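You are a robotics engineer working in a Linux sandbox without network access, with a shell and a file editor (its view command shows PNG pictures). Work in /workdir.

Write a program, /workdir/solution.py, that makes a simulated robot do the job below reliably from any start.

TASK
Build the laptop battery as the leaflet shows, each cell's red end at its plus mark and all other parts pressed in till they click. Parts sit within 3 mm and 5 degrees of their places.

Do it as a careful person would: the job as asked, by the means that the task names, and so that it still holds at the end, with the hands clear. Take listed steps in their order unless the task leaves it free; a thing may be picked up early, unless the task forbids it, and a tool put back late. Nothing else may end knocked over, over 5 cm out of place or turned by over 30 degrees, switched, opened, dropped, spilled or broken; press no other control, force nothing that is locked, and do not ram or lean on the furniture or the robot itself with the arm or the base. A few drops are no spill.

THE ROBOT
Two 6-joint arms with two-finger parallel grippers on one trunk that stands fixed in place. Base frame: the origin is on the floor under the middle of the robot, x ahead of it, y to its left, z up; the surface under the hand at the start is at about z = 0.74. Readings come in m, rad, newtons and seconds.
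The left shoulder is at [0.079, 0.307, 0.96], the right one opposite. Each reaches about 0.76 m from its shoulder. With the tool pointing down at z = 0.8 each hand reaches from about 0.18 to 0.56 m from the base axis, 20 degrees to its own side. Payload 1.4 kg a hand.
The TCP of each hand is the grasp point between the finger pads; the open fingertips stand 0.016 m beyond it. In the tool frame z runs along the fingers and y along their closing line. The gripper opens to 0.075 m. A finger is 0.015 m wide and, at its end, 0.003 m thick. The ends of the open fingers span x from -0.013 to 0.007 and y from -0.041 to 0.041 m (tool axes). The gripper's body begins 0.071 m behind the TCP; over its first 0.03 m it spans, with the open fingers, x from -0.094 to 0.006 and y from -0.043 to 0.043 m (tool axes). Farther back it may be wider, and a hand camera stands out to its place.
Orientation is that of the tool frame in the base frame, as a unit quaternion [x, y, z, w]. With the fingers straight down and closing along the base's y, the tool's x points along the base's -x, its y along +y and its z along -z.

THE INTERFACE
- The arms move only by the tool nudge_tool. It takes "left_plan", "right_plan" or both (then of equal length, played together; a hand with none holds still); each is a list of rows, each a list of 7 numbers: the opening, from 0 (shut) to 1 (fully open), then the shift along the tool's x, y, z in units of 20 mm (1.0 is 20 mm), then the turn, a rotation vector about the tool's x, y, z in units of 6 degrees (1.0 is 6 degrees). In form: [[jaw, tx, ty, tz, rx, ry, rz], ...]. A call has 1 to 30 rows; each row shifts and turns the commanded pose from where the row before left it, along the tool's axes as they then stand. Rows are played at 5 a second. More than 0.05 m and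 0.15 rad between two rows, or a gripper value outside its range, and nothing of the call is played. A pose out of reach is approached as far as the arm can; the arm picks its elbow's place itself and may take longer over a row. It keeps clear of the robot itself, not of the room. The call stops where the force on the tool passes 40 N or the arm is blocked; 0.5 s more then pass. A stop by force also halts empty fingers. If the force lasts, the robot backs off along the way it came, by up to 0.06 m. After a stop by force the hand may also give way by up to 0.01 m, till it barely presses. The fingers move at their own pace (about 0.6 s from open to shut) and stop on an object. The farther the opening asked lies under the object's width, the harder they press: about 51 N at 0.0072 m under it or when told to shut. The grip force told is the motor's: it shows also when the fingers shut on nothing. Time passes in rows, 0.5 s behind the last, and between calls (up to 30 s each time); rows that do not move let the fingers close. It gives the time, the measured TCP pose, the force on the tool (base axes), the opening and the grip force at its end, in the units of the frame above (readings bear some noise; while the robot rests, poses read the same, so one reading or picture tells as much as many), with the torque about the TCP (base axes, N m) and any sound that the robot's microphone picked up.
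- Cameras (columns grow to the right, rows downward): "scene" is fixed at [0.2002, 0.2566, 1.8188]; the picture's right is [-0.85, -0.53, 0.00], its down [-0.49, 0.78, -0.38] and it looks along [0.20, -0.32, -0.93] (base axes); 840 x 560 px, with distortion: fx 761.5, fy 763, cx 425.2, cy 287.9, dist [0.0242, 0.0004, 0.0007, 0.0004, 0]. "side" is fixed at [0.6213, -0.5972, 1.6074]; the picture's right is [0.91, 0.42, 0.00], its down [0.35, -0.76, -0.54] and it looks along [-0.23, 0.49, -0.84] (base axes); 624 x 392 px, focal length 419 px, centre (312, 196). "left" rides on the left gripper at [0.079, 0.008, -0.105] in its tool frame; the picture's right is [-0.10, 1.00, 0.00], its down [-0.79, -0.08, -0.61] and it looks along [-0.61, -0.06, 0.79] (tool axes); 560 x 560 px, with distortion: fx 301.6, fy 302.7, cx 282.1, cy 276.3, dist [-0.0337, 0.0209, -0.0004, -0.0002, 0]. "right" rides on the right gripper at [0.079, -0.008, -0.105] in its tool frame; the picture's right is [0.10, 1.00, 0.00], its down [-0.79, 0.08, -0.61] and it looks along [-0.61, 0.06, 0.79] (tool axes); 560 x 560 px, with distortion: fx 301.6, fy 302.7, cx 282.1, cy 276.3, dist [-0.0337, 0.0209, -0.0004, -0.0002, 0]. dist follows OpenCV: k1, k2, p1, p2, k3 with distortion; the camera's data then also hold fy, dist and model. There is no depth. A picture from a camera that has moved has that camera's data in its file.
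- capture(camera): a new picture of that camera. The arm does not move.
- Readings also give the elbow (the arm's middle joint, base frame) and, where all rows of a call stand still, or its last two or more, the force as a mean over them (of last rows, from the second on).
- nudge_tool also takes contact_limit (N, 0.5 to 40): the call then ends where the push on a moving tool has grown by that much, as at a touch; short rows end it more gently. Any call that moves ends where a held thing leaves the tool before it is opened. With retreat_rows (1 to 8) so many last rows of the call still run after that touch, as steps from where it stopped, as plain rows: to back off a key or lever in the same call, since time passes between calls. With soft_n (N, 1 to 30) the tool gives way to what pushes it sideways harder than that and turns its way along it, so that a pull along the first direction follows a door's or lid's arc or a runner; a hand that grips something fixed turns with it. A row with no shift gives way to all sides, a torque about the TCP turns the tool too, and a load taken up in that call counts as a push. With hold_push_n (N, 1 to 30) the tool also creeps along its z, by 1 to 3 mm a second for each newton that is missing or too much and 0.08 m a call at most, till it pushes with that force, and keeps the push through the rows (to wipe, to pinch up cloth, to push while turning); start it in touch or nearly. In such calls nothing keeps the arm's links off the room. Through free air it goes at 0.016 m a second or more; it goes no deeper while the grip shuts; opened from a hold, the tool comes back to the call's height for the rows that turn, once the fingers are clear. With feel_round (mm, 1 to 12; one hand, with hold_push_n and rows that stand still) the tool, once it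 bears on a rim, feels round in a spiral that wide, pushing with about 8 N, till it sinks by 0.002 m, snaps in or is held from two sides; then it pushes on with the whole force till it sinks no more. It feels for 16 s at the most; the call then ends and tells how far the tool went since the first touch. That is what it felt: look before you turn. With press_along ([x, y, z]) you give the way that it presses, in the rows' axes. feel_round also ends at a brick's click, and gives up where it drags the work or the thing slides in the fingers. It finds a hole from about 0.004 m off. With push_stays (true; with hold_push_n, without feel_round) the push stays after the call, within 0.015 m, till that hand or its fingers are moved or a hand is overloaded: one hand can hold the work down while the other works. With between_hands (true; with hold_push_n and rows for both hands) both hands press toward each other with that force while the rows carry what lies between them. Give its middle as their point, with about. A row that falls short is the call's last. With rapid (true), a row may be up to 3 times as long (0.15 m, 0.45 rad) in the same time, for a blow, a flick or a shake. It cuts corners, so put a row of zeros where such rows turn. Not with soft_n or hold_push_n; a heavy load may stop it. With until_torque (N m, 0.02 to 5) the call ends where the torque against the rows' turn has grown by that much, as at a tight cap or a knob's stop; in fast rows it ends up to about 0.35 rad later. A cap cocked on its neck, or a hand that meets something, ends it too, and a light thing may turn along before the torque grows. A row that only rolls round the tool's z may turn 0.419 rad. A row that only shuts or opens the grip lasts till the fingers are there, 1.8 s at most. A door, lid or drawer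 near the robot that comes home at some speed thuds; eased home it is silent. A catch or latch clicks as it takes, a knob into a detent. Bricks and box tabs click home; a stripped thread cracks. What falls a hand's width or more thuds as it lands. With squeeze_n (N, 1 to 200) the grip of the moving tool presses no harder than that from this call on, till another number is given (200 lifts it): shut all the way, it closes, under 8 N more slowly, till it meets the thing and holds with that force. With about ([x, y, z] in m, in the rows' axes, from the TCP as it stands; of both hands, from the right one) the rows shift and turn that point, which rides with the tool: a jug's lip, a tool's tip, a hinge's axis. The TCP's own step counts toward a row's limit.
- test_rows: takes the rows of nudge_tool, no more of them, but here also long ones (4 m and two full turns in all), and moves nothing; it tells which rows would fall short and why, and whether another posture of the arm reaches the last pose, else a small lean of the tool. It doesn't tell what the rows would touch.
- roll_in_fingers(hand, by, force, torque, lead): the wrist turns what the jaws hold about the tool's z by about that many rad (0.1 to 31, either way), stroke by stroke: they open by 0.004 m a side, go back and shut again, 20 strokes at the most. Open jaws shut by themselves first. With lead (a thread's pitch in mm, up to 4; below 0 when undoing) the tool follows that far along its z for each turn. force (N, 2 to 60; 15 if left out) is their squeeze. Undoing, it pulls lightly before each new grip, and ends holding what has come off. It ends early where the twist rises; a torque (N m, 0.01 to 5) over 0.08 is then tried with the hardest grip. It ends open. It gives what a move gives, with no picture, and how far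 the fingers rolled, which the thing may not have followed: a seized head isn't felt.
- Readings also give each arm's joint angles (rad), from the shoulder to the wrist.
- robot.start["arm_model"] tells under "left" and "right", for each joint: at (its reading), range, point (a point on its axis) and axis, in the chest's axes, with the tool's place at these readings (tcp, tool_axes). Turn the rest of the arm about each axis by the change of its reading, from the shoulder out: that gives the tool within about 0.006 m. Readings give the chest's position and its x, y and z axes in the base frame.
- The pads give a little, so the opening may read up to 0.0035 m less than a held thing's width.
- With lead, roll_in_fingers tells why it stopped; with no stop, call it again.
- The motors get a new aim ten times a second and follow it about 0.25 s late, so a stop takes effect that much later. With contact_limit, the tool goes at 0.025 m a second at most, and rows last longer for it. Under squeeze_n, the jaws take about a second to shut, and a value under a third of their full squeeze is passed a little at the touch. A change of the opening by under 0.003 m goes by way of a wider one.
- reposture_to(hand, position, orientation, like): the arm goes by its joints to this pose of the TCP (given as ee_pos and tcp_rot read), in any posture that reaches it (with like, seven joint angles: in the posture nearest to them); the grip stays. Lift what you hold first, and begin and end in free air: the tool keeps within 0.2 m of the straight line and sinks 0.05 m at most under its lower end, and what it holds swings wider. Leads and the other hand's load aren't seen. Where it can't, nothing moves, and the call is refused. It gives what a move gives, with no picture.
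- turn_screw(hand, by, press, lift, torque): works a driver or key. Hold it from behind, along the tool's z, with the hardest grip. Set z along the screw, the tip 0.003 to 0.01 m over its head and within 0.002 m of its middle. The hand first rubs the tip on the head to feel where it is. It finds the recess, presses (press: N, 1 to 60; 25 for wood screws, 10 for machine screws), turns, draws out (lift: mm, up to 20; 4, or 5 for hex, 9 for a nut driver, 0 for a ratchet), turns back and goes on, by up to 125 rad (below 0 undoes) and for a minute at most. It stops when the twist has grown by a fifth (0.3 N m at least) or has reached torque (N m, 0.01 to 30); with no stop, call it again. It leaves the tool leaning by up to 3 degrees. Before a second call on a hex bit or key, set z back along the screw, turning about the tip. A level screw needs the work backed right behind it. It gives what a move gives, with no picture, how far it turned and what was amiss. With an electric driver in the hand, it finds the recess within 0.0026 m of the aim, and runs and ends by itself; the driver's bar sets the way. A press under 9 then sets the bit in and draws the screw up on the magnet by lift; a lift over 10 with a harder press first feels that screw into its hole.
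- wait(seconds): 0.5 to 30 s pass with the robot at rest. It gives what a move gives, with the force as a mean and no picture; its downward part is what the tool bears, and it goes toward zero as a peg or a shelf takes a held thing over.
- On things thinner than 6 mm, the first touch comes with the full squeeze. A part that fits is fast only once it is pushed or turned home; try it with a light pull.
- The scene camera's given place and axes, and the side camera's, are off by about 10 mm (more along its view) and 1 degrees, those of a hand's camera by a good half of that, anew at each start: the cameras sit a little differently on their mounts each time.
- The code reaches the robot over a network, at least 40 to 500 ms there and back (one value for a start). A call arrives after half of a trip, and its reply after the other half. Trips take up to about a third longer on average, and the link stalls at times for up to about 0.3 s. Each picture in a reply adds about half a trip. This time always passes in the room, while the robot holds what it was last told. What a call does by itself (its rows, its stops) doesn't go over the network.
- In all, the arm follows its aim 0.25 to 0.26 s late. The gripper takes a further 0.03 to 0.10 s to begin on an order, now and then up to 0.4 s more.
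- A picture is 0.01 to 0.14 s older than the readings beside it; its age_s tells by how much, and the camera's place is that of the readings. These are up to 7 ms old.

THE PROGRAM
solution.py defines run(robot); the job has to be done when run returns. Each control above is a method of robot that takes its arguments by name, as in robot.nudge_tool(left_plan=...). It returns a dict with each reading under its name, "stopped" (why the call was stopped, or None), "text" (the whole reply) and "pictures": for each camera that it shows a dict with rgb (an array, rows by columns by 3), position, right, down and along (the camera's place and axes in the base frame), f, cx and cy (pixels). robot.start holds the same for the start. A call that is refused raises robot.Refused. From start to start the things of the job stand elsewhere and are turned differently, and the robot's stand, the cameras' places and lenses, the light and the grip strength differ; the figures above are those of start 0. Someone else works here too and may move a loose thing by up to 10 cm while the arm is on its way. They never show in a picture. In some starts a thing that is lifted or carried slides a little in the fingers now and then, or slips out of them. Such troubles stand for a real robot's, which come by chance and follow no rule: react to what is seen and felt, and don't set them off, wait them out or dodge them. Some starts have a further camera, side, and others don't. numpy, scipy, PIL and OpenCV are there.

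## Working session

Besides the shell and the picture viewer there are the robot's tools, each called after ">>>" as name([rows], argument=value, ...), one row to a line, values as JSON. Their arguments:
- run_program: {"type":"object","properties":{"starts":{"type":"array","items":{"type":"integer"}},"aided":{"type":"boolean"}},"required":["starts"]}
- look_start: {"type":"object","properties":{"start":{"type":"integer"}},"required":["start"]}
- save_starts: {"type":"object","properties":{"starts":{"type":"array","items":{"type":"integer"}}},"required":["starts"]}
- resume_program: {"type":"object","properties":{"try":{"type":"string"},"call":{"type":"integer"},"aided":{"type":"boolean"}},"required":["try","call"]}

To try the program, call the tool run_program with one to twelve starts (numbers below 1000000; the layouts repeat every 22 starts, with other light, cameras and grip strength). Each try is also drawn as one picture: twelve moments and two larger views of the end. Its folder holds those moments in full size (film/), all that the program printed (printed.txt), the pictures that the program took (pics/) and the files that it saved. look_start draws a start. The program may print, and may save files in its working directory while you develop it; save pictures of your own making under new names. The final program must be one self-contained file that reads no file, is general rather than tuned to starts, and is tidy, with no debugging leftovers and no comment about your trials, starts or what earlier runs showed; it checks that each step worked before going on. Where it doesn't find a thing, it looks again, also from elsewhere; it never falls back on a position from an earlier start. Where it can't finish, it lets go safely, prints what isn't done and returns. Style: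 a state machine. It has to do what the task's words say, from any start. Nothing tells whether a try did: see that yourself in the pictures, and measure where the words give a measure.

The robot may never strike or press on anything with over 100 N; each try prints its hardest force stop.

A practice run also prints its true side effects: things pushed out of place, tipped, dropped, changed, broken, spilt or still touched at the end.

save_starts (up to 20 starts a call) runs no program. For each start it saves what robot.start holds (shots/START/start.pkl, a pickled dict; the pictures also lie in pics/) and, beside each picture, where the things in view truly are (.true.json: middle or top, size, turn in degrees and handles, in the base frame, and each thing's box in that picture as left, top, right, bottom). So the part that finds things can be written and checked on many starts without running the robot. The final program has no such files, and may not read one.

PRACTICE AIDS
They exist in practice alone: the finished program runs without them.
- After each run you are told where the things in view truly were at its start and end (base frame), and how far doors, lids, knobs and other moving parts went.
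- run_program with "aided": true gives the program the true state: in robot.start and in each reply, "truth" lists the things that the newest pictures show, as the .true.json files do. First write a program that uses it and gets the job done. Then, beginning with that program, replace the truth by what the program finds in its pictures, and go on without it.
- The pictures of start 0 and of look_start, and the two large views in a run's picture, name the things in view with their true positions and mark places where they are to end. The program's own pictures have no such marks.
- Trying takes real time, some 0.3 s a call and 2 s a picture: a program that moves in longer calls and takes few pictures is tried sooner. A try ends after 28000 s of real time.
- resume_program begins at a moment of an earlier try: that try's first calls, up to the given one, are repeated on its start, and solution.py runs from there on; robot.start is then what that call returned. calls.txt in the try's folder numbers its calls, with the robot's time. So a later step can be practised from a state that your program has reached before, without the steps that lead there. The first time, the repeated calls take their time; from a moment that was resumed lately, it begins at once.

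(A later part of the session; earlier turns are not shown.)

>>> run_program(starts=[111,112,117,122,123,124,125,126,127,128,129,130], aided=true)

```text
start 111: the program ran to its end; ended at 3881 s after 2286 calls; force stops 0; side effects: none; picture: runs/056_start111/film.png
truly, at the start (base frame, m): green cell middle [0.25, 0.07, 0.749], turned -178.0 degrees; green cell middle [0.268, 0.245, 0.749], turned -125.0 degrees; green cell middle [0.331, 0.218, 0.752], turned -84.0 degrees; green cell middle [0.376, 0.175, 0.753], turned -90.0 degrees; green cell middle [0.418, 0.175, 0.753], turned -90.0 degrees; green cell middle [0.531, 0.207, 0.749], turned -29.0 degrees; orange contact plate middle [0.536, -0.22, 0.749], turned 80.0 degrees; orange contact plate middle [0.336, -0.25, 0.749], turned 94.0 degrees; orange contact plate middle [0.284, -0.215, 0.749], turned 114.0 degrees; orange contact plate middle [0.417, -0.335, 0.749], turned -51.0 degrees; green protection board middle [0.202, -0.145, 0.748], turned 53.0 degrees; white connector block middle [0.357, -0.295, 0.749], turned -8.0 degrees; blue charge gauge middle [0.276, 0.032, 0.748], turned 155.0 degrees; yellow heat sensor middle [0.293, -0.172, 0.748], turned -6.0 degrees; black battery lid middle [0.519, -0.016, 0.749], turned -84.0 degrees; red locking tab middle [0.283, -0.277, 0.748], turned -39.0 degrees
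truly, at the end (base frame, m): green cell middle [0.365, -0.121, 0.758], turned -90.0 degrees; green cell middle [0.344, -0.05, 0.758], turned -91.0 degrees; green cell middle [0.344, 0.02, 0.758], turned -91.0 degrees; green cell middle [0.366, -0.051, 0.758], turned -91.0 degrees; green cell middle [0.343, -0.121, 0.758], turned -90.0 degrees; green cell middle [0.366, 0.02, 0.758], turned -90.0 degrees; orange contact plate middle [0.356, 0.057, 0.758], turned 89.0 degrees; orange contact plate middle [0.355, -0.015, 0.758], turned 90.0 degrees; orange contact plate middle [0.355, -0.086, 0.758], turned 89.0 degrees; orange contact plate middle [0.354, -0.158, 0.758], turned -90.0 degrees; green protection board middle [0.382, 0.013, 0.757], turned 89.0 degrees; white connector block middle [0.382, -0.057, 0.758], turned 90.0 degrees; blue charge gauge middle [0.381, -0.103, 0.758], turned -90.0 degrees; yellow heat sensor middle [0.381, -0.141, 0.758], turned 90.0 degrees; black battery lid middle [0.36, -0.05, 0.765], turned -90.0 degrees; red locking tab middle [0.359, -0.176, 0.757], turned -90.0 degrees
The cell is not home and is taken out again.
A part has popped loose and is pressed in again.
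A part has popped loose and is pressed in again.
A part has popped loose and is pressed in again.
The lid is not home and is taken out again.
A part has popped loose and is pressed in again.
The lid is not home and is taken out again.
The lid is not home and is taken out again.
The lid is not home and is taken out again.
The lid is not home and is taken out again.
A part has popped loose and is pressed in again.
The lid is not home and is taken out again.
A part has popped loose and is pressed in again.
The lid is not home and is taken out again.
A part has popped loose and is pressed in again.
It was not heard to click.
The lid has slipped out of the fingers.
The lid is not home and is taken out again.
A part has popped loose and is pressed in again.
The lid is not home and is taken out again.
The battery is built.
fitted 19 calls 2286 real 3251

start 112: the program ran to its end; ended at 1858 s after 1086 calls; force stops 0; side effects: none; picture: runs/056_start112/film.png
truly, at the start (base frame, m): green cell middle [0.251, 0.184, 0.749], turned -176.0 degrees; green cell middle [0.298, 0.257, 0.753], turned -75.0 degrees; green cell middle [0.364, 0.33, 0.749], turned 180.0 degrees; green cell middle [0.428, 0.185, 0.753], turned 119.0 degrees; green cell middle [0.544, 0.179, 0.749], turned 174.0 degrees; green cell middle [0.613, 0.24, 0.749], turned 138.0 degrees; orange contact plate middle [0.539, -0.177, 0.753], turned -76.0 degrees; orange contact plate middle [0.416, -0.23, 0.749], turned 74.0 degrees; orange contact plate middle [0.31, -0.042, 0.749], turned -10.0 degrees; orange contact plate middle [0.338, -0.144, 0.749], turned 159.0 degrees; green protection board middle [0.3, 0.106, 0.748], turned -47.0 degrees; white connector block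 middle [0.257, -0.063, 0.749], turned 170.0 degrees; blue charge gauge middle [0.242, 0.081, 0.748], turned 101.0 degrees; yellow heat sensor middle [0.382, 0.157, 0.748], turned 158.0 degrees; black battery lid middle [0.57, 0.021, 0.749], turned -89.0 degrees; red locking tab middle [0.261, -0.117, 0.748], turned 97.0 degrees
truly, at the end (base frame, m): green cell middle [0.394, -0.001, 0.758], turned -90.0 degrees; green cell middle [0.416, -0.073, 0.758], turned -90.0 degrees; green cell middle [0.395, 0.071, 0.758], turned -90.0 degrees; green cell middle [0.393, -0.072, 0.758], turned -90.0 degrees; green cell middle [0.416, -0.001, 0.758], turned -90.0 degrees; green cell middle [0.417, 0.071, 0.758], turned -90.0 degrees; orange contact plate middle [0.406, 0.107, 0.758], turned -90.0 degrees; orange contact plate middle [0.405, -0.036, 0.758], turned 89.0 degrees; orange contact plate middle [0.405, 0.035, 0.758], turned 90.0 degrees; orange contact plate middle [0.404, -0.108, 0.758], turned 89.0 degrees; green protection board middle [0.432, 0.063, 0.757], turned -90.0 degrees; white connector block middle [0.432, -0.007, 0.758], turned 90.0 degrees; blue charge gauge middle [0.431, -0.053, 0.758], turned 90.0 degrees; yellow heat sensor middle [0.431, -0.091, 0.758], turned 89.0 degrees; black battery lid middle [0.41, -0.001, 0.765], turned -90.0 degrees; red locking tab middle [0.411, 0.125, 0.757], turned 91.0 degrees
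A part has popped loose and is pressed in again.
A part has popped loose and is pressed in again.
The grey pad is not home and is taken out again.
The battery is built.
fitted 19 calls 1086 real 1748

start 117: the program ran to its end; ended at 1578 s after 999 calls; force stops 0; side effects: none; picture: runs/056_start117/film.png
truly, at the start (base frame, m): green cell middle [0.354, 0.132, 0.751], turned -153.0 degrees; green cell middle [0.435, 0.196, 0.749], turned 144.0 degrees; green cell middle [0.484, 0.125, 0.753], turned -90.0 degrees; green cell middle [0.526, 0.125, 0.753], turned -90.0 degrees; green cell middle [0.517, 0.191, 0.749], turned 177.0 degrees; green cell middle [0.568, 0.13, 0.753], turned -90.0 degrees; orange contact plate middle [0.352, -0.346, 0.749], turned 133.0 degrees; orange contact plate middle [0.385, -0.158, 0.749], turned 18.0 degrees; orange contact plate middle [0.448, -0.017, 0.749], turned 151.0 degrees; orange contact plate middle [0.765, -0.336, 0.749], turned 15.0 degrees; green protection board middle [0.344, -0.022, 0.748], turned 88.0 degrees; white connector block middle [0.441, -0.278, 0.749], turned -127.0 degrees; blue charge gauge middle [0.341, -0.277, 0.748], turned 85.0 degrees; yellow heat sensor middle [0.377, 0.073, 0.748], turned 51.0 degrees; black battery lid middle [0.63, -0.065, 0.749], turned -90.0 degrees; red locking tab middle [0.505, -0.306, 0.748], turned 38.0 degrees
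truly, at the end (base frame, m): green cell middle [0.517, -0.17, 0.758], turned -90.0 degrees; green cell middle [0.494, -0.171, 0.758], turned -90.0 degrees; green cell middle [0.516, -0.1, 0.758], turned -90.0 degrees; green cell middle [0.494, -0.099, 0.758], turned -90.0 degrees; green cell middle [0.494, -0.028, 0.758], turned -90.0 degrees; green cell middle [0.517, -0.029, 0.758], turned -90.0 degrees; orange contact plate middle [0.505, -0.207, 0.758], turned 90.0 degrees; orange contact plate middle [0.505, -0.136, 0.758], turned -89.0 degrees; orange contact plate middle [0.505, -0.064, 0.758], turned 90.0 degrees; green protection board middle [0.532, -0.036, 0.757], turned -90.0 degrees; white connector block middle [0.532, -0.106, 0.758], turned 90.0 degrees; blue charge gauge middle [0.532, -0.152, 0.758], turned -90.0 degrees; yellow heat sensor middle [0.532, -0.19, 0.758], turned 90.0 degrees; black battery lid middle [0.511, -0.099, 0.765], turned -90.0 degrees; red locking tab middle [0.511, 0.026, 0.757], turned 90.0 degrees; grey rubber foot middle [0.505, -0.007, 0.776], turned 90.0 degrees
A part has popped loose and is pressed in again.
A part has popped loose and is pressed in again.
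The battery is built.
fitted 19 calls 999 real 1557

start 122: the program ran to its end; ended at 1448 s after 807 calls; force stops 0; side effects: none; picture: runs/056_start122/film.png
truly, at the start (base frame, m): green cell middle [0.262, 0.203, 0.749], turned 28.0 degrees; green cell middle [0.342, 0.275, 0.753], turned -90.0 degrees; green cell middle [0.384, 0.275, 0.753], turned -90.0 degrees; green cell middle [0.426, 0.275, 0.753], turned -90.0 degrees; green cell middle [0.468, 0.275, 0.753], turned -90.0 degrees; green cell middle [0.6, 0.338, 0.749], turned -36.0 degrees; orange contact plate middle [0.509, -0.23, 0.749], turned 31.0 degrees; orange contact plate middle [0.484, 0.187, 0.749], turned 163.0 degrees; orange contact plate middle [0.264, 0.061, 0.749], turned -25.0 degrees; orange contact plate middle [0.509, -0.131, 0.753], turned 98.0 degrees; green protection board middle [0.473, 0.013, 0.748], turned 96.0 degrees; white connector block middle [0.258, -0.025, 0.749], turned 75.0 degrees; blue charge gauge middle [0.342, -0.193, 0.748], turned -55.0 degrees; yellow heat sensor middle [0.324, 0.079, 0.748], turned 32.0 degrees; black battery lid middle [0.554, 0.094, 0.749], turned -81.0 degrees; red locking tab middle [0.412, -0.198, 0.748], turned 116.0 degrees
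truly, at the end (base frame, m): green cell middle [0.394, 0.05, 0.758], turned -90.0 degrees; green cell middle [0.417, 0.122, 0.758], turned -90.0 degrees; green cell middle [0.415, 0.05, 0.758], turned -90.0 degrees; green cell middle [0.394, -0.022, 0.758], turned -90.0 degrees; green cell middle [0.415, -0.021, 0.758], turned -90.0 degrees; green cell middle [0.394, 0.12, 0.758], turned -90.0 degrees; orange contact plate middle [0.405, 0.085, 0.758], turned 90.0 degrees; orange contact plate middle [0.405, 0.014, 0.758], turned -91.0 degrees; orange contact plate middle [0.405, 0.157, 0.758], turned 90.0 degrees; white connector block middle [0.432, 0.043, 0.758], turned 90.0 degrees; blue charge gauge middle [0.431, -0.003, 0.758], turned 90.0 degrees; yellow heat sensor middle [0.431, -0.041, 0.758], turned 90.0 degrees; black battery lid middle [0.41, 0.049, 0.765], turned -90.0 degrees; red locking tab middle [0.409, -0.076, 0.757], turned -90.0 degrees; grey rubber foot middle [0.404, -0.043, 0.776], turned -90.0 degrees; red locking tab middle [0.411, 0.175, 0.757], turned -91.0 degrees
A part has popped loose and is pressed in again.
The battery is built.
fitted 19 calls 807 real 1458

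start 123: the program ran to its end; ended at 1551 s after 941 calls; force stops 0; side effects: none; picture: runs/056_start123/film.png
truly, at the start (base frame, m): green cell middle [0.348, 0.312, 0.749], turned 111.0 degrees; green cell middle [0.412, 0.226, 0.752], turned -66.0 degrees; green cell middle [0.459, 0.34, 0.749], turned 165.0 degrees; green cell middle [0.474, 0.239, 0.752], turned -66.0 degrees; green cell middle [0.568, 0.275, 0.753], turned -90.0 degrees; green cell middle [0.63, 0.346, 0.749], turned -21.0 degrees; orange contact plate middle [0.361, -0.126, 0.749], turned -91.0 degrees; orange contact plate middle [0.747, -0.208, 0.749], turned 18.0 degrees; orange contact plate middle [0.473, -0.133, 0.749], turned 105.0 degrees; orange contact plate middle [0.569, -0.006, 0.749], turned 137.0 degrees; green protection board middle [0.358, -0.247, 0.748], turned -2.0 degrees; white connector block middle [0.429, 0.014, 0.749], turned 73.0 degrees; blue charge gauge middle [0.523, -0.136, 0.748], turned 60.0 degrees; yellow heat sensor middle [0.333, 0.011, 0.748], turned 55.0 degrees; black battery lid middle [0.648, 0.096, 0.749], turned -82.0 degrees; red locking tab middle [0.477, -0.17, 0.748], turned 53.0 degrees
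truly, at the end (base frame, m): green cell middle [0.516, 0.049, 0.758], turned -90.0 degrees; green cell middle [0.493, -0.022, 0.758], turned -91.0 degrees; green cell middle [0.494, 0.049, 0.758], turned -91.0 degrees; green cell middle [0.515, -0.022, 0.758], turned -90.0 degrees; green cell middle [0.516, 0.121, 0.758], turned -90.0 degrees; green cell middle [0.495, 0.12, 0.758], turned -90.0 degrees; orange contact plate middle [0.505, 0.014, 0.758], turned -90.0 degrees; orange contact plate middle [0.506, 0.157, 0.758], turned 90.0 degrees; orange contact plate middle [0.504, -0.058, 0.758], turned 90.0 degrees; orange contact plate middle [0.505, 0.085, 0.758], turned 90.0 degrees; green protection board middle [0.532, 0.113, 0.757], turned 90.0 degrees; white connector block middle [0.532, 0.043, 0.758], turned 90.0 degrees; blue charge gauge middle [0.531, -0.003, 0.758], turned 90.0 degrees; yellow heat sensor middle [0.531, -0.041, 0.758], turned 90.0 degrees; black battery lid middle [0.51, 0.049, 0.765], turned -90.0 degrees; red locking tab middle [0.509, -0.076, 0.757], turned -91.0 degrees
The contact plate has slipped out of the fingers.
The battery is built.
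fitted 19 calls 941 real 1567

start 124: the program ran to its end; ended at 1794 s after 1107 calls; force stops 0; side effects: none; picture: runs/056_start124/film.png
truly, at the start (base frame, m): green cell middle [0.23, 0.293, 0.749], turned 117.0 degrees; green cell middle [0.322, 0.133, 0.749], turned 145.0 degrees; green cell middle [0.365, 0.295, 0.754], turned 144.0 degrees; green cell middle [0.426, 0.275, 0.753], turned -90.0 degrees; green cell middle [0.492, 0.229, 0.752], turned -69.0 degrees; green cell middle [0.541, 0.345, 0.749], turned 63.0 degrees; orange contact plate middle [0.548, -0.224, 0.749], turned 138.0 degrees; orange contact plate middle [0.452, -0.232, 0.749], turned 92.0 degrees; orange contact plate middle [0.483, -0.102, 0.749], turned 76.0 degrees; orange contact plate middle [0.583, -0.003, 0.749], turned -146.0 degrees; green protection board middle [0.385, -0.143, 0.748], turned -165.0 degrees; white connector block middle [0.367, -0.23, 0.749], turned -8.0 degrees; blue charge gauge middle [0.219, 0.161, 0.748], turned 8.0 degrees; yellow heat sensor middle [0.27, 0.209, 0.748], turned -151.0 degrees; black battery lid middle [0.504, 0.055, 0.749], turned -100.0 degrees; red locking tab middle [0.332, 0.011, 0.748], turned 75.0 degrees
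truly, at the end (base frame, m): green cell middle [0.394, 0.122, 0.758], turned -90.0 degrees; green cell middle [0.416, -0.021, 0.758], turned -90.0 degrees; green cell middle [0.415, 0.122, 0.758], turned -90.0 degrees; green cell middle [0.416, 0.051, 0.758], turned -90.0 degrees; green cell middle [0.394, -0.022, 0.758], turned -90.0 degrees; green cell middle [0.393, 0.05, 0.758], turned -90.0 degrees; orange contact plate middle [0.404, 0.086, 0.758], turned 91.0 degrees; orange contact plate middle [0.404, 0.014, 0.758], turned 91.0 degrees; orange contact plate middle [0.404, -0.057, 0.758], turned 91.0 degrees; orange contact plate middle [0.405, 0.157, 0.758], turned -90.0 degrees; green protection board middle [0.431, 0.114, 0.757], turned -90.0 degrees; white connector block middle [0.431, 0.044, 0.758], turned 90.0 degrees; blue charge gauge middle [0.431, -0.002, 0.758], turned -90.0 degrees; yellow heat sensor middle [0.431, -0.04, 0.758], turned 89.0 degrees; black battery lid middle [0.409, 0.05, 0.765], turned -90.0 degrees; red locking tab middle [0.409, -0.076, 0.757], turned 92.0 degrees
A part has popped loose and is pressed in again.
A part has popped loose and is pressed in again.
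A part has popped loose and is pressed in again.
The lid is not home and is taken out again.
The battery is built.
fitted 19 calls 1107 real 1702

start 125: the program ran to its end; ended at 1273 s after 843 calls; force stops 0; side effects: none; picture: runs/056_start125/film.png
truly, at the start (base frame, m): green cell middle [0.236, 0.343, 0.749], turned 149.0 degrees; green cell middle [0.208, 0.17, 0.749], turned 55.0 degrees; green cell middle [0.319, 0.289, 0.754], turned -49.0 degrees; green cell middle [0.376, 0.275, 0.753], turned -90.0 degrees; green cell middle [0.418, 0.275, 0.753], turned -90.0 degrees; green cell middle [0.478, 0.294, 0.754], turned 5.0 degrees; orange contact plate middle [0.48, -0.232, 0.749], turned -79.0 degrees; orange contact plate middle [0.251, -0.124, 0.749], turned -41.0 degrees; orange contact plate middle [0.276, 0.037, 0.749], turned 12.0 degrees; orange contact plate middle [0.245, -0.209, 0.749], turned 78.0 degrees; green protection board middle [0.188, 0.065, 0.748], turned 106.0 degrees; white connector block middle [0.427, -0.168, 0.749], turned -95.0 degrees; blue charge gauge middle [0.32, -0.159, 0.748], turned 173.0 degrees; yellow heat sensor middle [0.278, 0.176, 0.748], turned -99.0 degrees; black battery lid middle [0.508, 0.05, 0.749], turned -69.0 degrees; red locking tab middle [0.272, 0.125, 0.748], turned 41.0 degrees
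truly, at the end (base frame, m): green cell middle [0.365, 0.122, 0.758], turned -90.0 degrees; green cell middle [0.343, 0.121, 0.758], turned -90.0 degrees; green cell middle [0.344, -0.021, 0.758], turned -90.0 degrees; green cell middle [0.344, 0.049, 0.758], turned -90.0 degrees; green cell middle [0.366, 0.049, 0.758], turned -90.0 degrees; green cell middle [0.365, -0.021, 0.758], turned -90.0 degrees; orange contact plate middle [0.354, 0.086, 0.758], turned -90.0 degrees; orange contact plate middle [0.354, 0.014, 0.758], turned -90.0 degrees; orange contact plate middle [0.354, -0.057, 0.758], turned 90.0 degrees; orange contact plate middle [0.354, 0.157, 0.758], turned -90.0 degrees; green protection board middle [0.381, 0.114, 0.757], turned -90.0 degrees; white connector block middle [0.381, 0.044, 0.758], turned -90.0 degrees; blue charge gauge middle [0.381, -0.002, 0.758], turned -90.0 degrees; yellow heat sensor middle [0.381, -0.04, 0.758], turned -92.0 degrees; black battery lid middle [0.36, 0.05, 0.765], turned -90.0 degrees; red locking tab middle [0.359, -0.076, 0.757], turned -90.0 degrees
A part has popped loose and is pressed in again.
The battery is built.
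fitted 19 calls 843 real 1334

start 126: the program ran to its end; ended at 1673 s after 1015 calls; force stops 0; side effects: none; picture: runs/056_start126/film.png
truly, at the start (base frame, m): green cell middle [0.372, 0.023, 0.749], turned 163.0 degrees; green cell middle [0.442, 0.125, 0.753], turned -90.0 degrees; green cell middle [0.484, 0.125, 0.753], turned -90.0 degrees; green cell middle [0.551, 0.168, 0.752], turned -40.0 degrees; green cell middle [0.651, 0.164, 0.749], turned -79.0 degrees; green cell middle [0.677, 0.137, 0.749], turned -106.0 degrees; orange contact plate middle [0.68, 0.078, 0.749], turned 113.0 degrees; orange contact plate middle [0.416, -0.133, 0.749], turned 43.0 degrees; orange contact plate middle [0.569, -0.187, 0.749], turned 43.0 degrees; orange contact plate middle [0.367, -0.176, 0.749], turned 110.0 degrees; green protection board middle [0.344, 0.114, 0.748], turned -114.0 degrees; white connector block middle [0.561, -0.288, 0.749], turned 106.0 degrees; blue charge gauge middle [0.358, -0.102, 0.748], turned -146.0 degrees; yellow heat sensor middle [0.381, 0.181, 0.748], turned -158.0 degrees; black battery lid middle [0.63, -0.065, 0.749], turned -90.0 degrees; red locking tab middle [0.35, -0.26, 0.748], turned -21.0 degrees
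truly, at the end (base frame, m): green cell middle [0.516, -0.172, 0.758], turned -91.0 degrees; green cell middle [0.494, -0.172, 0.758], turned -91.0 degrees; green cell middle [0.516, -0.101, 0.758], turned -91.0 degrees; green cell middle [0.494, -0.099, 0.758], turned -91.0 degrees; green cell middle [0.495, -0.028, 0.758], turned -91.0 degrees; green cell middle [0.517, -0.029, 0.758], turned -91.0 degrees; orange contact plate middle [0.506, 0.008, 0.758], turned 90.0 degrees; orange contact plate middle [0.504, -0.207, 0.758], turned 89.0 degrees; orange contact plate middle [0.505, -0.064, 0.758], turned 89.0 degrees; orange contact plate middle [0.505, -0.135, 0.758], turned 89.0 degrees; green protection board middle [0.532, -0.036, 0.757], turned -91.0 degrees; white connector block middle [0.532, -0.106, 0.758], turned -91.0 degrees; blue charge gauge middle [0.531, -0.152, 0.758], turned 89.0 degrees; yellow heat sensor middle [0.531, -0.19, 0.758], turned -90.0 degrees; black battery lid middle [0.51, -0.1, 0.765], turned -91.0 degrees; red locking tab middle [0.509, -0.225, 0.757], turned -90.0 degrees
The battery is built.
fitted 19 calls 1015 real 1626

start 127: the program ran to its end; ended at 1313 s after 842 calls; force stops 0; side effects: none; picture: runs/056_start127/film.png
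truly, at the start (base frame, m): green cell middle [0.242, 0.227, 0.749], turned -80.0 degrees; green cell middle [0.322, 0.225, 0.753], turned -98.0 degrees; green cell middle [0.384, 0.225, 0.753], turned -90.0 degrees; green cell middle [0.426, 0.225, 0.753], turned -90.0 degrees; green cell middle [0.501, 0.276, 0.749], turned -10.0 degrees; green cell middle [0.549, 0.169, 0.749], turned 21.0 degrees; orange contact plate middle [0.469, -0.272, 0.749], turned 14.0 degrees; orange contact plate middle [0.304, -0.028, 0.749], turned 147.0 degrees; orange contact plate middle [0.325, -0.089, 0.749], turned -56.0 degrees; orange contact plate middle [0.25, -0.135, 0.749], turned -12.0 degrees; green protection board middle [0.277, 0.287, 0.748], turned -4.0 degrees; white connector block middle [0.422, -0.273, 0.749], turned -96.0 degrees; blue charge gauge middle [0.301, -0.26, 0.748], turned 80.0 degrees; yellow heat sensor middle [0.285, -0.145, 0.748], turned 39.0 degrees; black battery lid middle [0.53, 0.035, 0.749], turned -90.0 degrees; red locking tab middle [0.241, -0.081, 0.748], turned -49.0 degrees
truly, at the end (base frame, m): green cell middle [0.415, 0.0, 0.758], turned -91.0 degrees; green cell middle [0.393, -0.071, 0.758], turned -91.0 degrees; green cell middle [0.416, 0.071, 0.758], turned -91.0 degrees; green cell middle [0.395, 0.071, 0.758], turned -91.0 degrees; green cell middle [0.416, -0.071, 0.758], turned -91.0 degrees; green cell middle [0.394, 0.0, 0.758], turned -91.0 degrees; orange contact plate middle [0.405, -0.035, 0.758], turned 89.0 degrees; orange contact plate middle [0.405, 0.036, 0.758], turned 90.0 degrees; orange contact plate middle [0.406, 0.108, 0.758], turned 90.0 degrees; green protection board middle [0.432, 0.064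, 0.757], turned -91.0 degrees; white connector block middle [0.432, -0.006, 0.758], turned -92.0 degrees; blue charge gauge middle [0.431, -0.052, 0.758], turned -91.0 degrees; yellow heat sensor middle [0.431, -0.09, 0.758], turned 89.0 degrees; black battery lid middle [0.41, 0.0, 0.765], turned -91.0 degrees; red locking tab middle [0.409, -0.125, 0.757], turned -90.0 degrees; grey rubber foot middle [0.405, 0.092, 0.776], turned -90.0 degrees
A part has popped loose and is pressed in again.
A part has popped loose and is pressed in again.
The cell has slipped out of the fingers.
The battery is built.
fitted 19 calls 842 real 1345

start 128: the program ran to its end; ended at 1304 s after 864 calls; force stops 0; side effects: none; picture: runs/056_start128/film.png
truly, at the start (base frame, m): green cell middle [0.297, 0.306, 0.749], turned 103.0 degrees; green cell middle [0.39, 0.347, 0.749], turned 10.0 degrees; green cell middle [0.434, 0.275, 0.753], turned -90.0 degrees; green cell middle [0.476, 0.275, 0.753], turned -90.0 degrees; green cell middle [0.518, 0.275, 0.753], turned -90.0 degrees; green cell middle [0.625, 0.303, 0.749], turned -60.0 degrees; orange contact plate middle [0.313, -0.022, 0.749], turned 132.0 degrees; orange contact plate middle [0.569, 0.202, 0.749], turned 41.0 degrees; orange contact plate middle [0.519, -0.195, 0.749], turned 26.0 degrees; orange contact plate middle [0.463, -0.143, 0.749], turned 112.0 degrees; green protection board middle [0.372, -0.085, 0.748], turned 57.0 degrees; white connector block middle [0.376, 0.142, 0.749], turned -123.0 degrees; blue charge gauge middle [0.362, 0.203, 0.748], turned -4.0 degrees; yellow heat sensor middle [0.524, -0.111, 0.748], turned 103.0 degrees; black battery lid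 middle [0.556, 0.051, 0.749], turned -77.0 degrees; red locking tab middle [0.471, -0.234, 0.748], turned 47.0 degrees
truly, at the end (base frame, m): green cell middle [0.444, 0.051, 0.758], turned -90.0 degrees; green cell middle [0.466, 0.121, 0.758], turned -90.0 degrees; green cell middle [0.466, 0.051, 0.758], turned -90.0 degrees; green cell middle [0.467, -0.02, 0.758], turned -90.0 degrees; green cell middle [0.445, -0.021, 0.758], turned -90.0 degrees; green cell middle [0.444, 0.123, 0.758], turned -90.0 degrees; orange contact plate middle [0.456, -0.057, 0.758], turned 90.0 degrees; orange contact plate middle [0.455, 0.086, 0.758], turned 90.0 degrees; orange contact plate middle [0.455, 0.014, 0.758], turned 90.0 degrees; orange contact plate middle [0.455, 0.157, 0.758], turned -90.0 degrees; green protection board middle [0.482, 0.114, 0.757], turned -90.0 degrees; white connector block middle [0.482, 0.044, 0.758], turned 90.0 degrees; blue charge gauge middle [0.482, -0.002, 0.758], turned -90.0 degrees; yellow heat sensor middle [0.482, -0.04, 0.758], turned -90.0 degrees; black battery lid middle [0.461, 0.05, 0.765], turned -90.0 degrees; red locking tab middle [0.46, 0.176, 0.757], turned -90.0 degrees
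A part has popped loose and is pressed in again.
A part has popped loose and is pressed in again.
A part has popped loose and is pressed in again.
The battery is built.
fitted 19 calls 864 real 1394

start 129: the program ran to its end; ended at 1191 s after 773 calls; force stops 0; side effects: none; picture: runs/056_start129/film.png
truly, at the start (base frame, m): green cell middle [0.35, 0.345, 0.753], turned -89.0 degrees; green cell middle [0.392, 0.325, 0.753], turned -90.0 degrees; green cell middle [0.434, 0.325, 0.753], turned -90.0 degrees; green cell middle [0.476, 0.325, 0.753], turned -90.0 degrees; green cell middle [0.518, 0.325, 0.753], turned -90.0 degrees; green cell middle [0.501, 0.395, 0.749], turned -152.0 degrees; orange contact plate middle [0.36, 0.021, 0.749], turned -174.0 degrees; orange contact plate middle [0.486, 0.272, 0.749], turned 83.0 degrees; orange contact plate middle [0.389, -0.167, 0.749], turned -55.0 degrees; orange contact plate middle [0.477, -0.174, 0.749], turned 73.0 degrees; green protection board middle [0.352, -0.091, 0.748], turned -58.0 degrees; white connector block middle [0.329, -0.001, 0.749], turned -92.0 degrees; blue charge gauge middle [0.31, 0.214, 0.748], turned 155.0 degrees; yellow heat sensor middle [0.379, 0.135, 0.748], turned -40.0 degrees; black battery lid middle [0.58, 0.135, 0.749], turned -90.0 degrees; red locking tab middle [0.43, -0.098, 0.748], turned -116.0 degrees
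truly, at the end (base frame, m): green cell middle [0.466, 0.029, 0.758], turned -91.0 degrees; green cell middle [0.467, 0.172, 0.758], turned -91.0 degrees; green cell middle [0.443, 0.029, 0.758], turned -90.0 degrees; green cell middle [0.466, 0.1, 0.758], turned -91.0 degrees; green cell middle [0.444, 0.101, 0.758], turned -91.0 degrees; green cell middle [0.445, 0.172, 0.758], turned -91.0 degrees; orange contact plate middle [0.454, -0.007, 0.758], turned -90.0 degrees; orange contact plate middle [0.455, 0.064, 0.758], turned 90.0 degrees; orange contact plate middle [0.455, 0.136, 0.758], turned 89.0 degrees; orange contact plate middle [0.456, 0.207, 0.758], turned 89.0 degrees; green protection board middle [0.482, 0.164, 0.757], turned -91.0 degrees; white connector block middle [0.482, 0.094, 0.758], turned -91.0 degrees; blue charge gauge middle [0.481, 0.048, 0.758], turned 89.0 degrees; yellow heat sensor middle [0.481, 0.01, 0.758], turned -91.0 degrees; black battery lid middle [0.46, 0.1, 0.765], turned -91.0 degrees; red locking tab middle [0.461, 0.226, 0.757], turned 89.0 degrees
The battery is built.
fitted 19 calls 773 real 1270

start 130: the program ran to its end; ended at 2266 s after 1378 calls; force stops 0; side effects: none; picture: runs/056_start130/film.png
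truly, at the start (base frame, m): green cell middle [0.235, 0.293, 0.749], turned -15.0 degrees; green cell middle [0.342, 0.275, 0.753], turned -90.0 degrees; green cell middle [0.329, 0.332, 0.749], turned 179.0 degrees; green cell middle [0.426, 0.275, 0.753], turned -90.0 degrees; green cell middle [0.468, 0.275, 0.753], turned -90.0 degrees; green cell middle [0.51, 0.275, 0.753], turned -90.0 degrees; orange contact plate middle [0.422, -0.176, 0.749], turned 146.0 degrees; orange contact plate middle [0.599, -0.006, 0.749], turned 168.0 degrees; orange contact plate middle [0.293, -0.046, 0.749], turned -152.0 degrees; orange contact plate middle [0.593, -0.093, 0.749], turned -133.0 degrees; green protection board middle [0.326, 0.03, 0.748], turned 102.0 degrees; white connector block middle [0.475, -0.214, 0.749], turned -162.0 degrees; blue charge gauge middle [0.24, 0.141, 0.748], turned -161.0 degrees; yellow heat sensor middle [0.218, -0.021, 0.748], turned 87.0 degrees; black battery lid middle [0.531, 0.098, 0.749], turned -96.0 degrees; red locking tab middle [0.255, -0.185, 0.748], turned -171.0 degrees
truly, at the end (base frame, m): green cell middle [0.416, 0.12, 0.758], turned -90.0 degrees; green cell middle [0.416, -0.022, 0.758], turned -90.0 degrees; green cell middle [0.395, 0.121, 0.758], turned -90.0 degrees; green cell middle [0.417, 0.049, 0.758], turned -90.0 degrees; green cell middle [0.393, -0.022, 0.758], turned -90.0 degrees; green cell middle [0.394, 0.049, 0.758], turned -91.0 degrees; orange contact plate middle [0.405, -0.058, 0.758], turned 90.0 degrees; orange contact plate middle [0.405, 0.157, 0.758], turned -90.0 degrees; orange contact plate middle [0.405, 0.014, 0.758], turned -90.0 degrees; orange contact plate middle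 [0.405, 0.085, 0.758], turned 90.0 degrees; green protection board middle [0.432, 0.113, 0.757], turned 90.0 degrees; white connector block middle [0.432, 0.043, 0.758], turned -90.0 degrees; blue charge gauge middle [0.432, -0.003, 0.758], turned 90.0 degrees; yellow heat sensor middle [0.432, -0.041, 0.758], turned 90.0 degrees; black battery lid middle [0.41, 0.05, 0.765], turned -90.0 degrees; red locking tab middle [0.41, -0.076, 0.757], turned 90.0 degrees
The contact plate had fallen over.
The contact plate had fallen over.
The contact plate is not home and is taken out again.
The contact plate is not home and is taken out again.
The contact plate is not home and is taken out again.
The contact plate had fallen over.
The charge gauge had fallen over.
A part has popped loose and is pressed in again.
A part has popped loose and is pressed in again.
A part has popped loose and is pressed in again.
A part has popped loose and is pressed in again.
The battery is built.
fitted 19 calls 1378 real 2001
```

```bash
cd /workdir; python ev.py 056_start111 056_start124 056_start130 056_start112 056_start123 056_start127| cut -c1-1100; grep -n "STATE choose.* 14 lid" runs/056_start111/log.txt | head -3; cat lg.py
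```

```text
056_start111 | 2:plate@146 r POP | 3:plate@191 h2.2/0.7 r | 4:board@227 r3 | 5:block@268 r5 ins | 6:gauge@313 r4 ins r7 | 9:cell@430 h2.4/0.5 t TAKE_@466 Jolt('stopped in row 2 (right hand): the held thing lef RECOV@495 Jolt('stopped in row 2 (left hand): the held thing left RECOV@512 stg54 POP Jolt('the fingers do not get round the part') RECOV@538 cost54 h0.5/0.3 SET_D@557 h-2.6/0.2 MEND@566 a t a t a t a t a t a t a t a t a t a t SEARC@672 ins | 11:cell@747 POP t | 12:cell@782 MEND@782 a t | 13:cell@821 h0.9/0.2 POP | 14:lid@848 MEND@848 a a cost60 h-0.2/0.2 SET_D@880 h-0.3/0.2 h-7.7/0.9 POP p p TAKE_@936 h-1.7/0.9 SET_D@950 MEND@959 a POP a a a a a a a a ins p p TAKE_@1086 SET_D@1102 ins p p TAKE_@1154 SET_D@1170 ins p p TAKE_@1219 SET_D@1235 ins POP p p TAKE_@1287 SET_D@1304 MEND@1313 a a a a a a a a ins p p TAKE_@1442 POP SET_D@1459 MEND@1468 a a a a a a a a ins POP p POP p TAKE_@1600 SET_D@1617 MEND@1626 a POP a a a a a a a a a POP POP a a POP a a a a a a a a POP a a a a a a a a Jolt('stopped in row 8 (right hand): the held thing lef RECOV@1941 SEARC@1941 SET_D@1974 ins p p TA
056_start124 | 0:plate@0 r POP | 1:plate@124 r2 | 2:plate@162 stg41 SET_D@178 | 3:plate@222 cost50 h3.4/1.0 r10 ins r9 ins r9 ins r10 ins SET_D@302 ins | 5:block@378 r3 | 6:gauge@419 SEARC@426 SEARC@437 SEARC@449 stg42 SET_D@471 | 8:cell@549 POP t | 9:cell@590 MEND@590 a t a t | 10:cell@637 POP | 11:cell@659 MEND@659 a t POP a t a t a t a t a t a t a t POP | 12:cell@765 MEND@765 a t | 14:lid@826 p p TAKE_@861 SET_D@876 ins p | 17:pad@1009 POP
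056_start130 | 2:plate@156 stg45 SET_D@169 r4 | 3:plate@217 stg53 EMPTY stg62 SEARC@235 stg153 EMPTY stg157 stg193 moved EMPTY stg205 stg212 moved EMPTY SEARC@287 cost211 astray21 SEARC@306 stg112 EMPTY stg121 stg125 moved h-1.7/0.7 SET_D@345 stg59 Jolt('the fingers do not get round the part') RECOV@364 stg62 SET_D@381 TAKE_@454 stg84 EMPTY stg88 stg88 EMPTY SEARC@497 SET_D@527 ins TAKE_@597 SET_D@611 ins r3 TAKE_@686 stg90 SET_D@700 stg83 SET_D@723 astray22 stg66 SET_D@751 ins POP | 6:gauge@871 stg66 moved SET_D@889 | 7:senso@936 stg40 SET_D@948 h2.0/0.8 | 8:cell@991 POP | 9:cell@1018 MEND@1018 a t POP | 10:cell@1051 MEND@1051 a t POP a t a t h-0.8/0.3 POP | 11:cell@1100 MEND@1100 a t a t | 12:cell@1143 h-0.1/0.2 h-0.4/0.2 POP | 13:cell@1168 MEND@1168 a t a t | 14:lid@1210 POP p | 17:pad@1315 h-0.3/0.3
056_start112 | 4:board@231 r3 | 5:block@269 r4 | 6:gauge@308 h1.8/0.9 r3 | 7:senso@351 r | 8:cell@386 POP | 9:cell@413 MEND@413 a t stg30 SET_D@437 | 10:cell@475 stg33 SET_D@490 | 11:cell@526 stg33 SET_D@537 | 12:cell@576 stg38 SET_D@591 SET_D@618 SET_D@646 | 13:cell@682 stg61 Jolt('stopped in row 4 (left hand): the held thing left RECOV@694 stg68 h2.0/0.5 SET_D@708 POP MEND@717 a t SEARC@730 SET_D@752 ins | 17:pad@899 TAKE_@966 SET_D@981 ins | 18:pad@1025 SEARC@1027
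056_start123 | 1:plate@123 Jolt('stopped in row 1 (left hand): the held thing left RECOV@139 SEARC@139 | 2:plate@178 stg40 SET_D@196 | 3:plate@244 stg126 SET_D@263 | 4:board@309 stg37 SET_D@325 r4 | 5:block@370 r3 | 6:gauge@411 stg34 SET_D@427 r3 | 8:cell@513 h-2.0/0.5 | 9:cell@542 h-3.0/0.6 SET_D@553 | 13:cell@667 h-1.9/0.6 | 14:lid@694 cost58 h-2.3/0.8 p | 16:tab@774 stg42 SET_D@790 | 18:pad@867 stg34 SET_D@883 h1.8/0.7 POP POP
056_start127 | 0:plate@0 r4 | 1:plate@127 POP | 4:board@238 r4 ins r5 POP r3 ins r9 | 5:block@307 MEND@307 a a POP a r3 | 8:cell@441 POP | 9:cell@472 MEND@472 a t a t | 11:cell@556 Jolt('stopped in row 4 (left hand): the held thing left RECOV@570 SEARC@570 | 12:cell@600 h0.1/0.3 | 13:cell@642 h0.1/0.2
676:STATE choose call 848 real1499 cpu135 14 lid
686:STATE choose call 865 real1518 cpu136 14 lid
706:STATE choose call 889 real1547 cpu139 14 lid
"compact log viewer: lg.py run from to [skip regex]"
import sys,glob,re
run=sys.argv[1]; a,b=int(sys.argv[2]),int(sys.argv[3]); skip=sys.argv[4] if len(sys.argv)>4 else 'look|found'
call=0; out=[]
for l in open(glob.glob('/workdir/runs/%s*/log.txt'%run)[0]):
    l=l.rstrip(); m=re.match(r'STATE (\w+) call (\d+) real\d+ cpu\d+ (\d+)(.*?)( HEARD.*)?$',l)
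    if m: call=int(m[2]); l='\n%s@%d%s'%(m[1].upper(),call,(' #%s%s'%(m[3],m[4]) if m[1]=='choose' else '')+(m[5] or ''))
    elif re.match(r'  (%s)'%skip,l): l=l[l.index(' HEARD'):] if 'HEARD' in l else ''
    else:
        l=re.sub(r'-?\d+\.\d+',lambda x:x[0] if 'pick' in l or 'look' in l or 'found' in l or (x.start()<14 and '[' not in l[:x.start()]) else ('%.1f'%float(x[0])).replace('-0.0','0').replace('.0',''),l); l=' |'+l[1:]
    if a<=call<=b: out.append(l)
print(''.join(out))
```

```bash
cd /workdir; ls; wc -l src/*.py; cat opts.txt
```

```text
__pycache__
a.txt
b.txt
build.py
cal0.pkl
cams0.pkl
cols.pkl
crop.py
dev.py
e1.py
e10.py
e11.py
e12.py
e13.py
e14.py
e2.py
e3.py
e4.py
e5.py
e6.py
e7.py
e8.py
e9.py
ed.py
ends.py
ev.py
exp1.py
exp2.py
final.py
final_043.py
final_054.py
geo.py
grips.pkl
lg.py
opts.txt
ov.py
parts0.pkl
parts1.pkl
peek.py
pics
pics.py
plot.py
poses0.pkl
prog.py
runs
seq.py
sh.py
shots
sol_wrap.py
solution.py
src
src_c10
src_c11
src_c12
src_c13
src_c14
src_c15a
start0
strip.py
t1.py
t10.py
t11.py
t12.py
t13.py
t14.py
t16.py
t17.py
t18.py
t19.py
t2.py
t20.py
t21.py
t22.py
t23.py
t24.py
t25.py
t26.py
t27.py
t28.py
t29.py
t3.py
t30.py
t31.py
t32.py
t33.py
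t34.py
t35.py
t36.py
t37.py
t38.py
t39.py
t4.py
t40.py
t41.py
t42.py
t43.py
t44.py
t45.py
t46.py
t47.py
t48.py
t49.py
t5.py
t50.py
t51.py
t52.py
t53.py
t54.py
t55.py
t56.py
t57.py
t58.py
t59.py
t6.py
t60.py
t7.py
t8.py
t9.py
tr.py
traypar.pkl
trays.pkl
unused.py
v
wrap.py
x1.py
x2.py
   206 src/a_base.py
    70 src/b_cam.py
   211 src/c_track.py
    82 src/d_grip.py
   104 src/e_parts.py
   272 src/f_see.py
    76 src/f_table.py
   150 src/g_cal.py
   257 src/h_arm.py
   268 src/k_plan.py
   885 src/m_job.py
  2581 total
dict(truth=1,views=1,time=3600)
```

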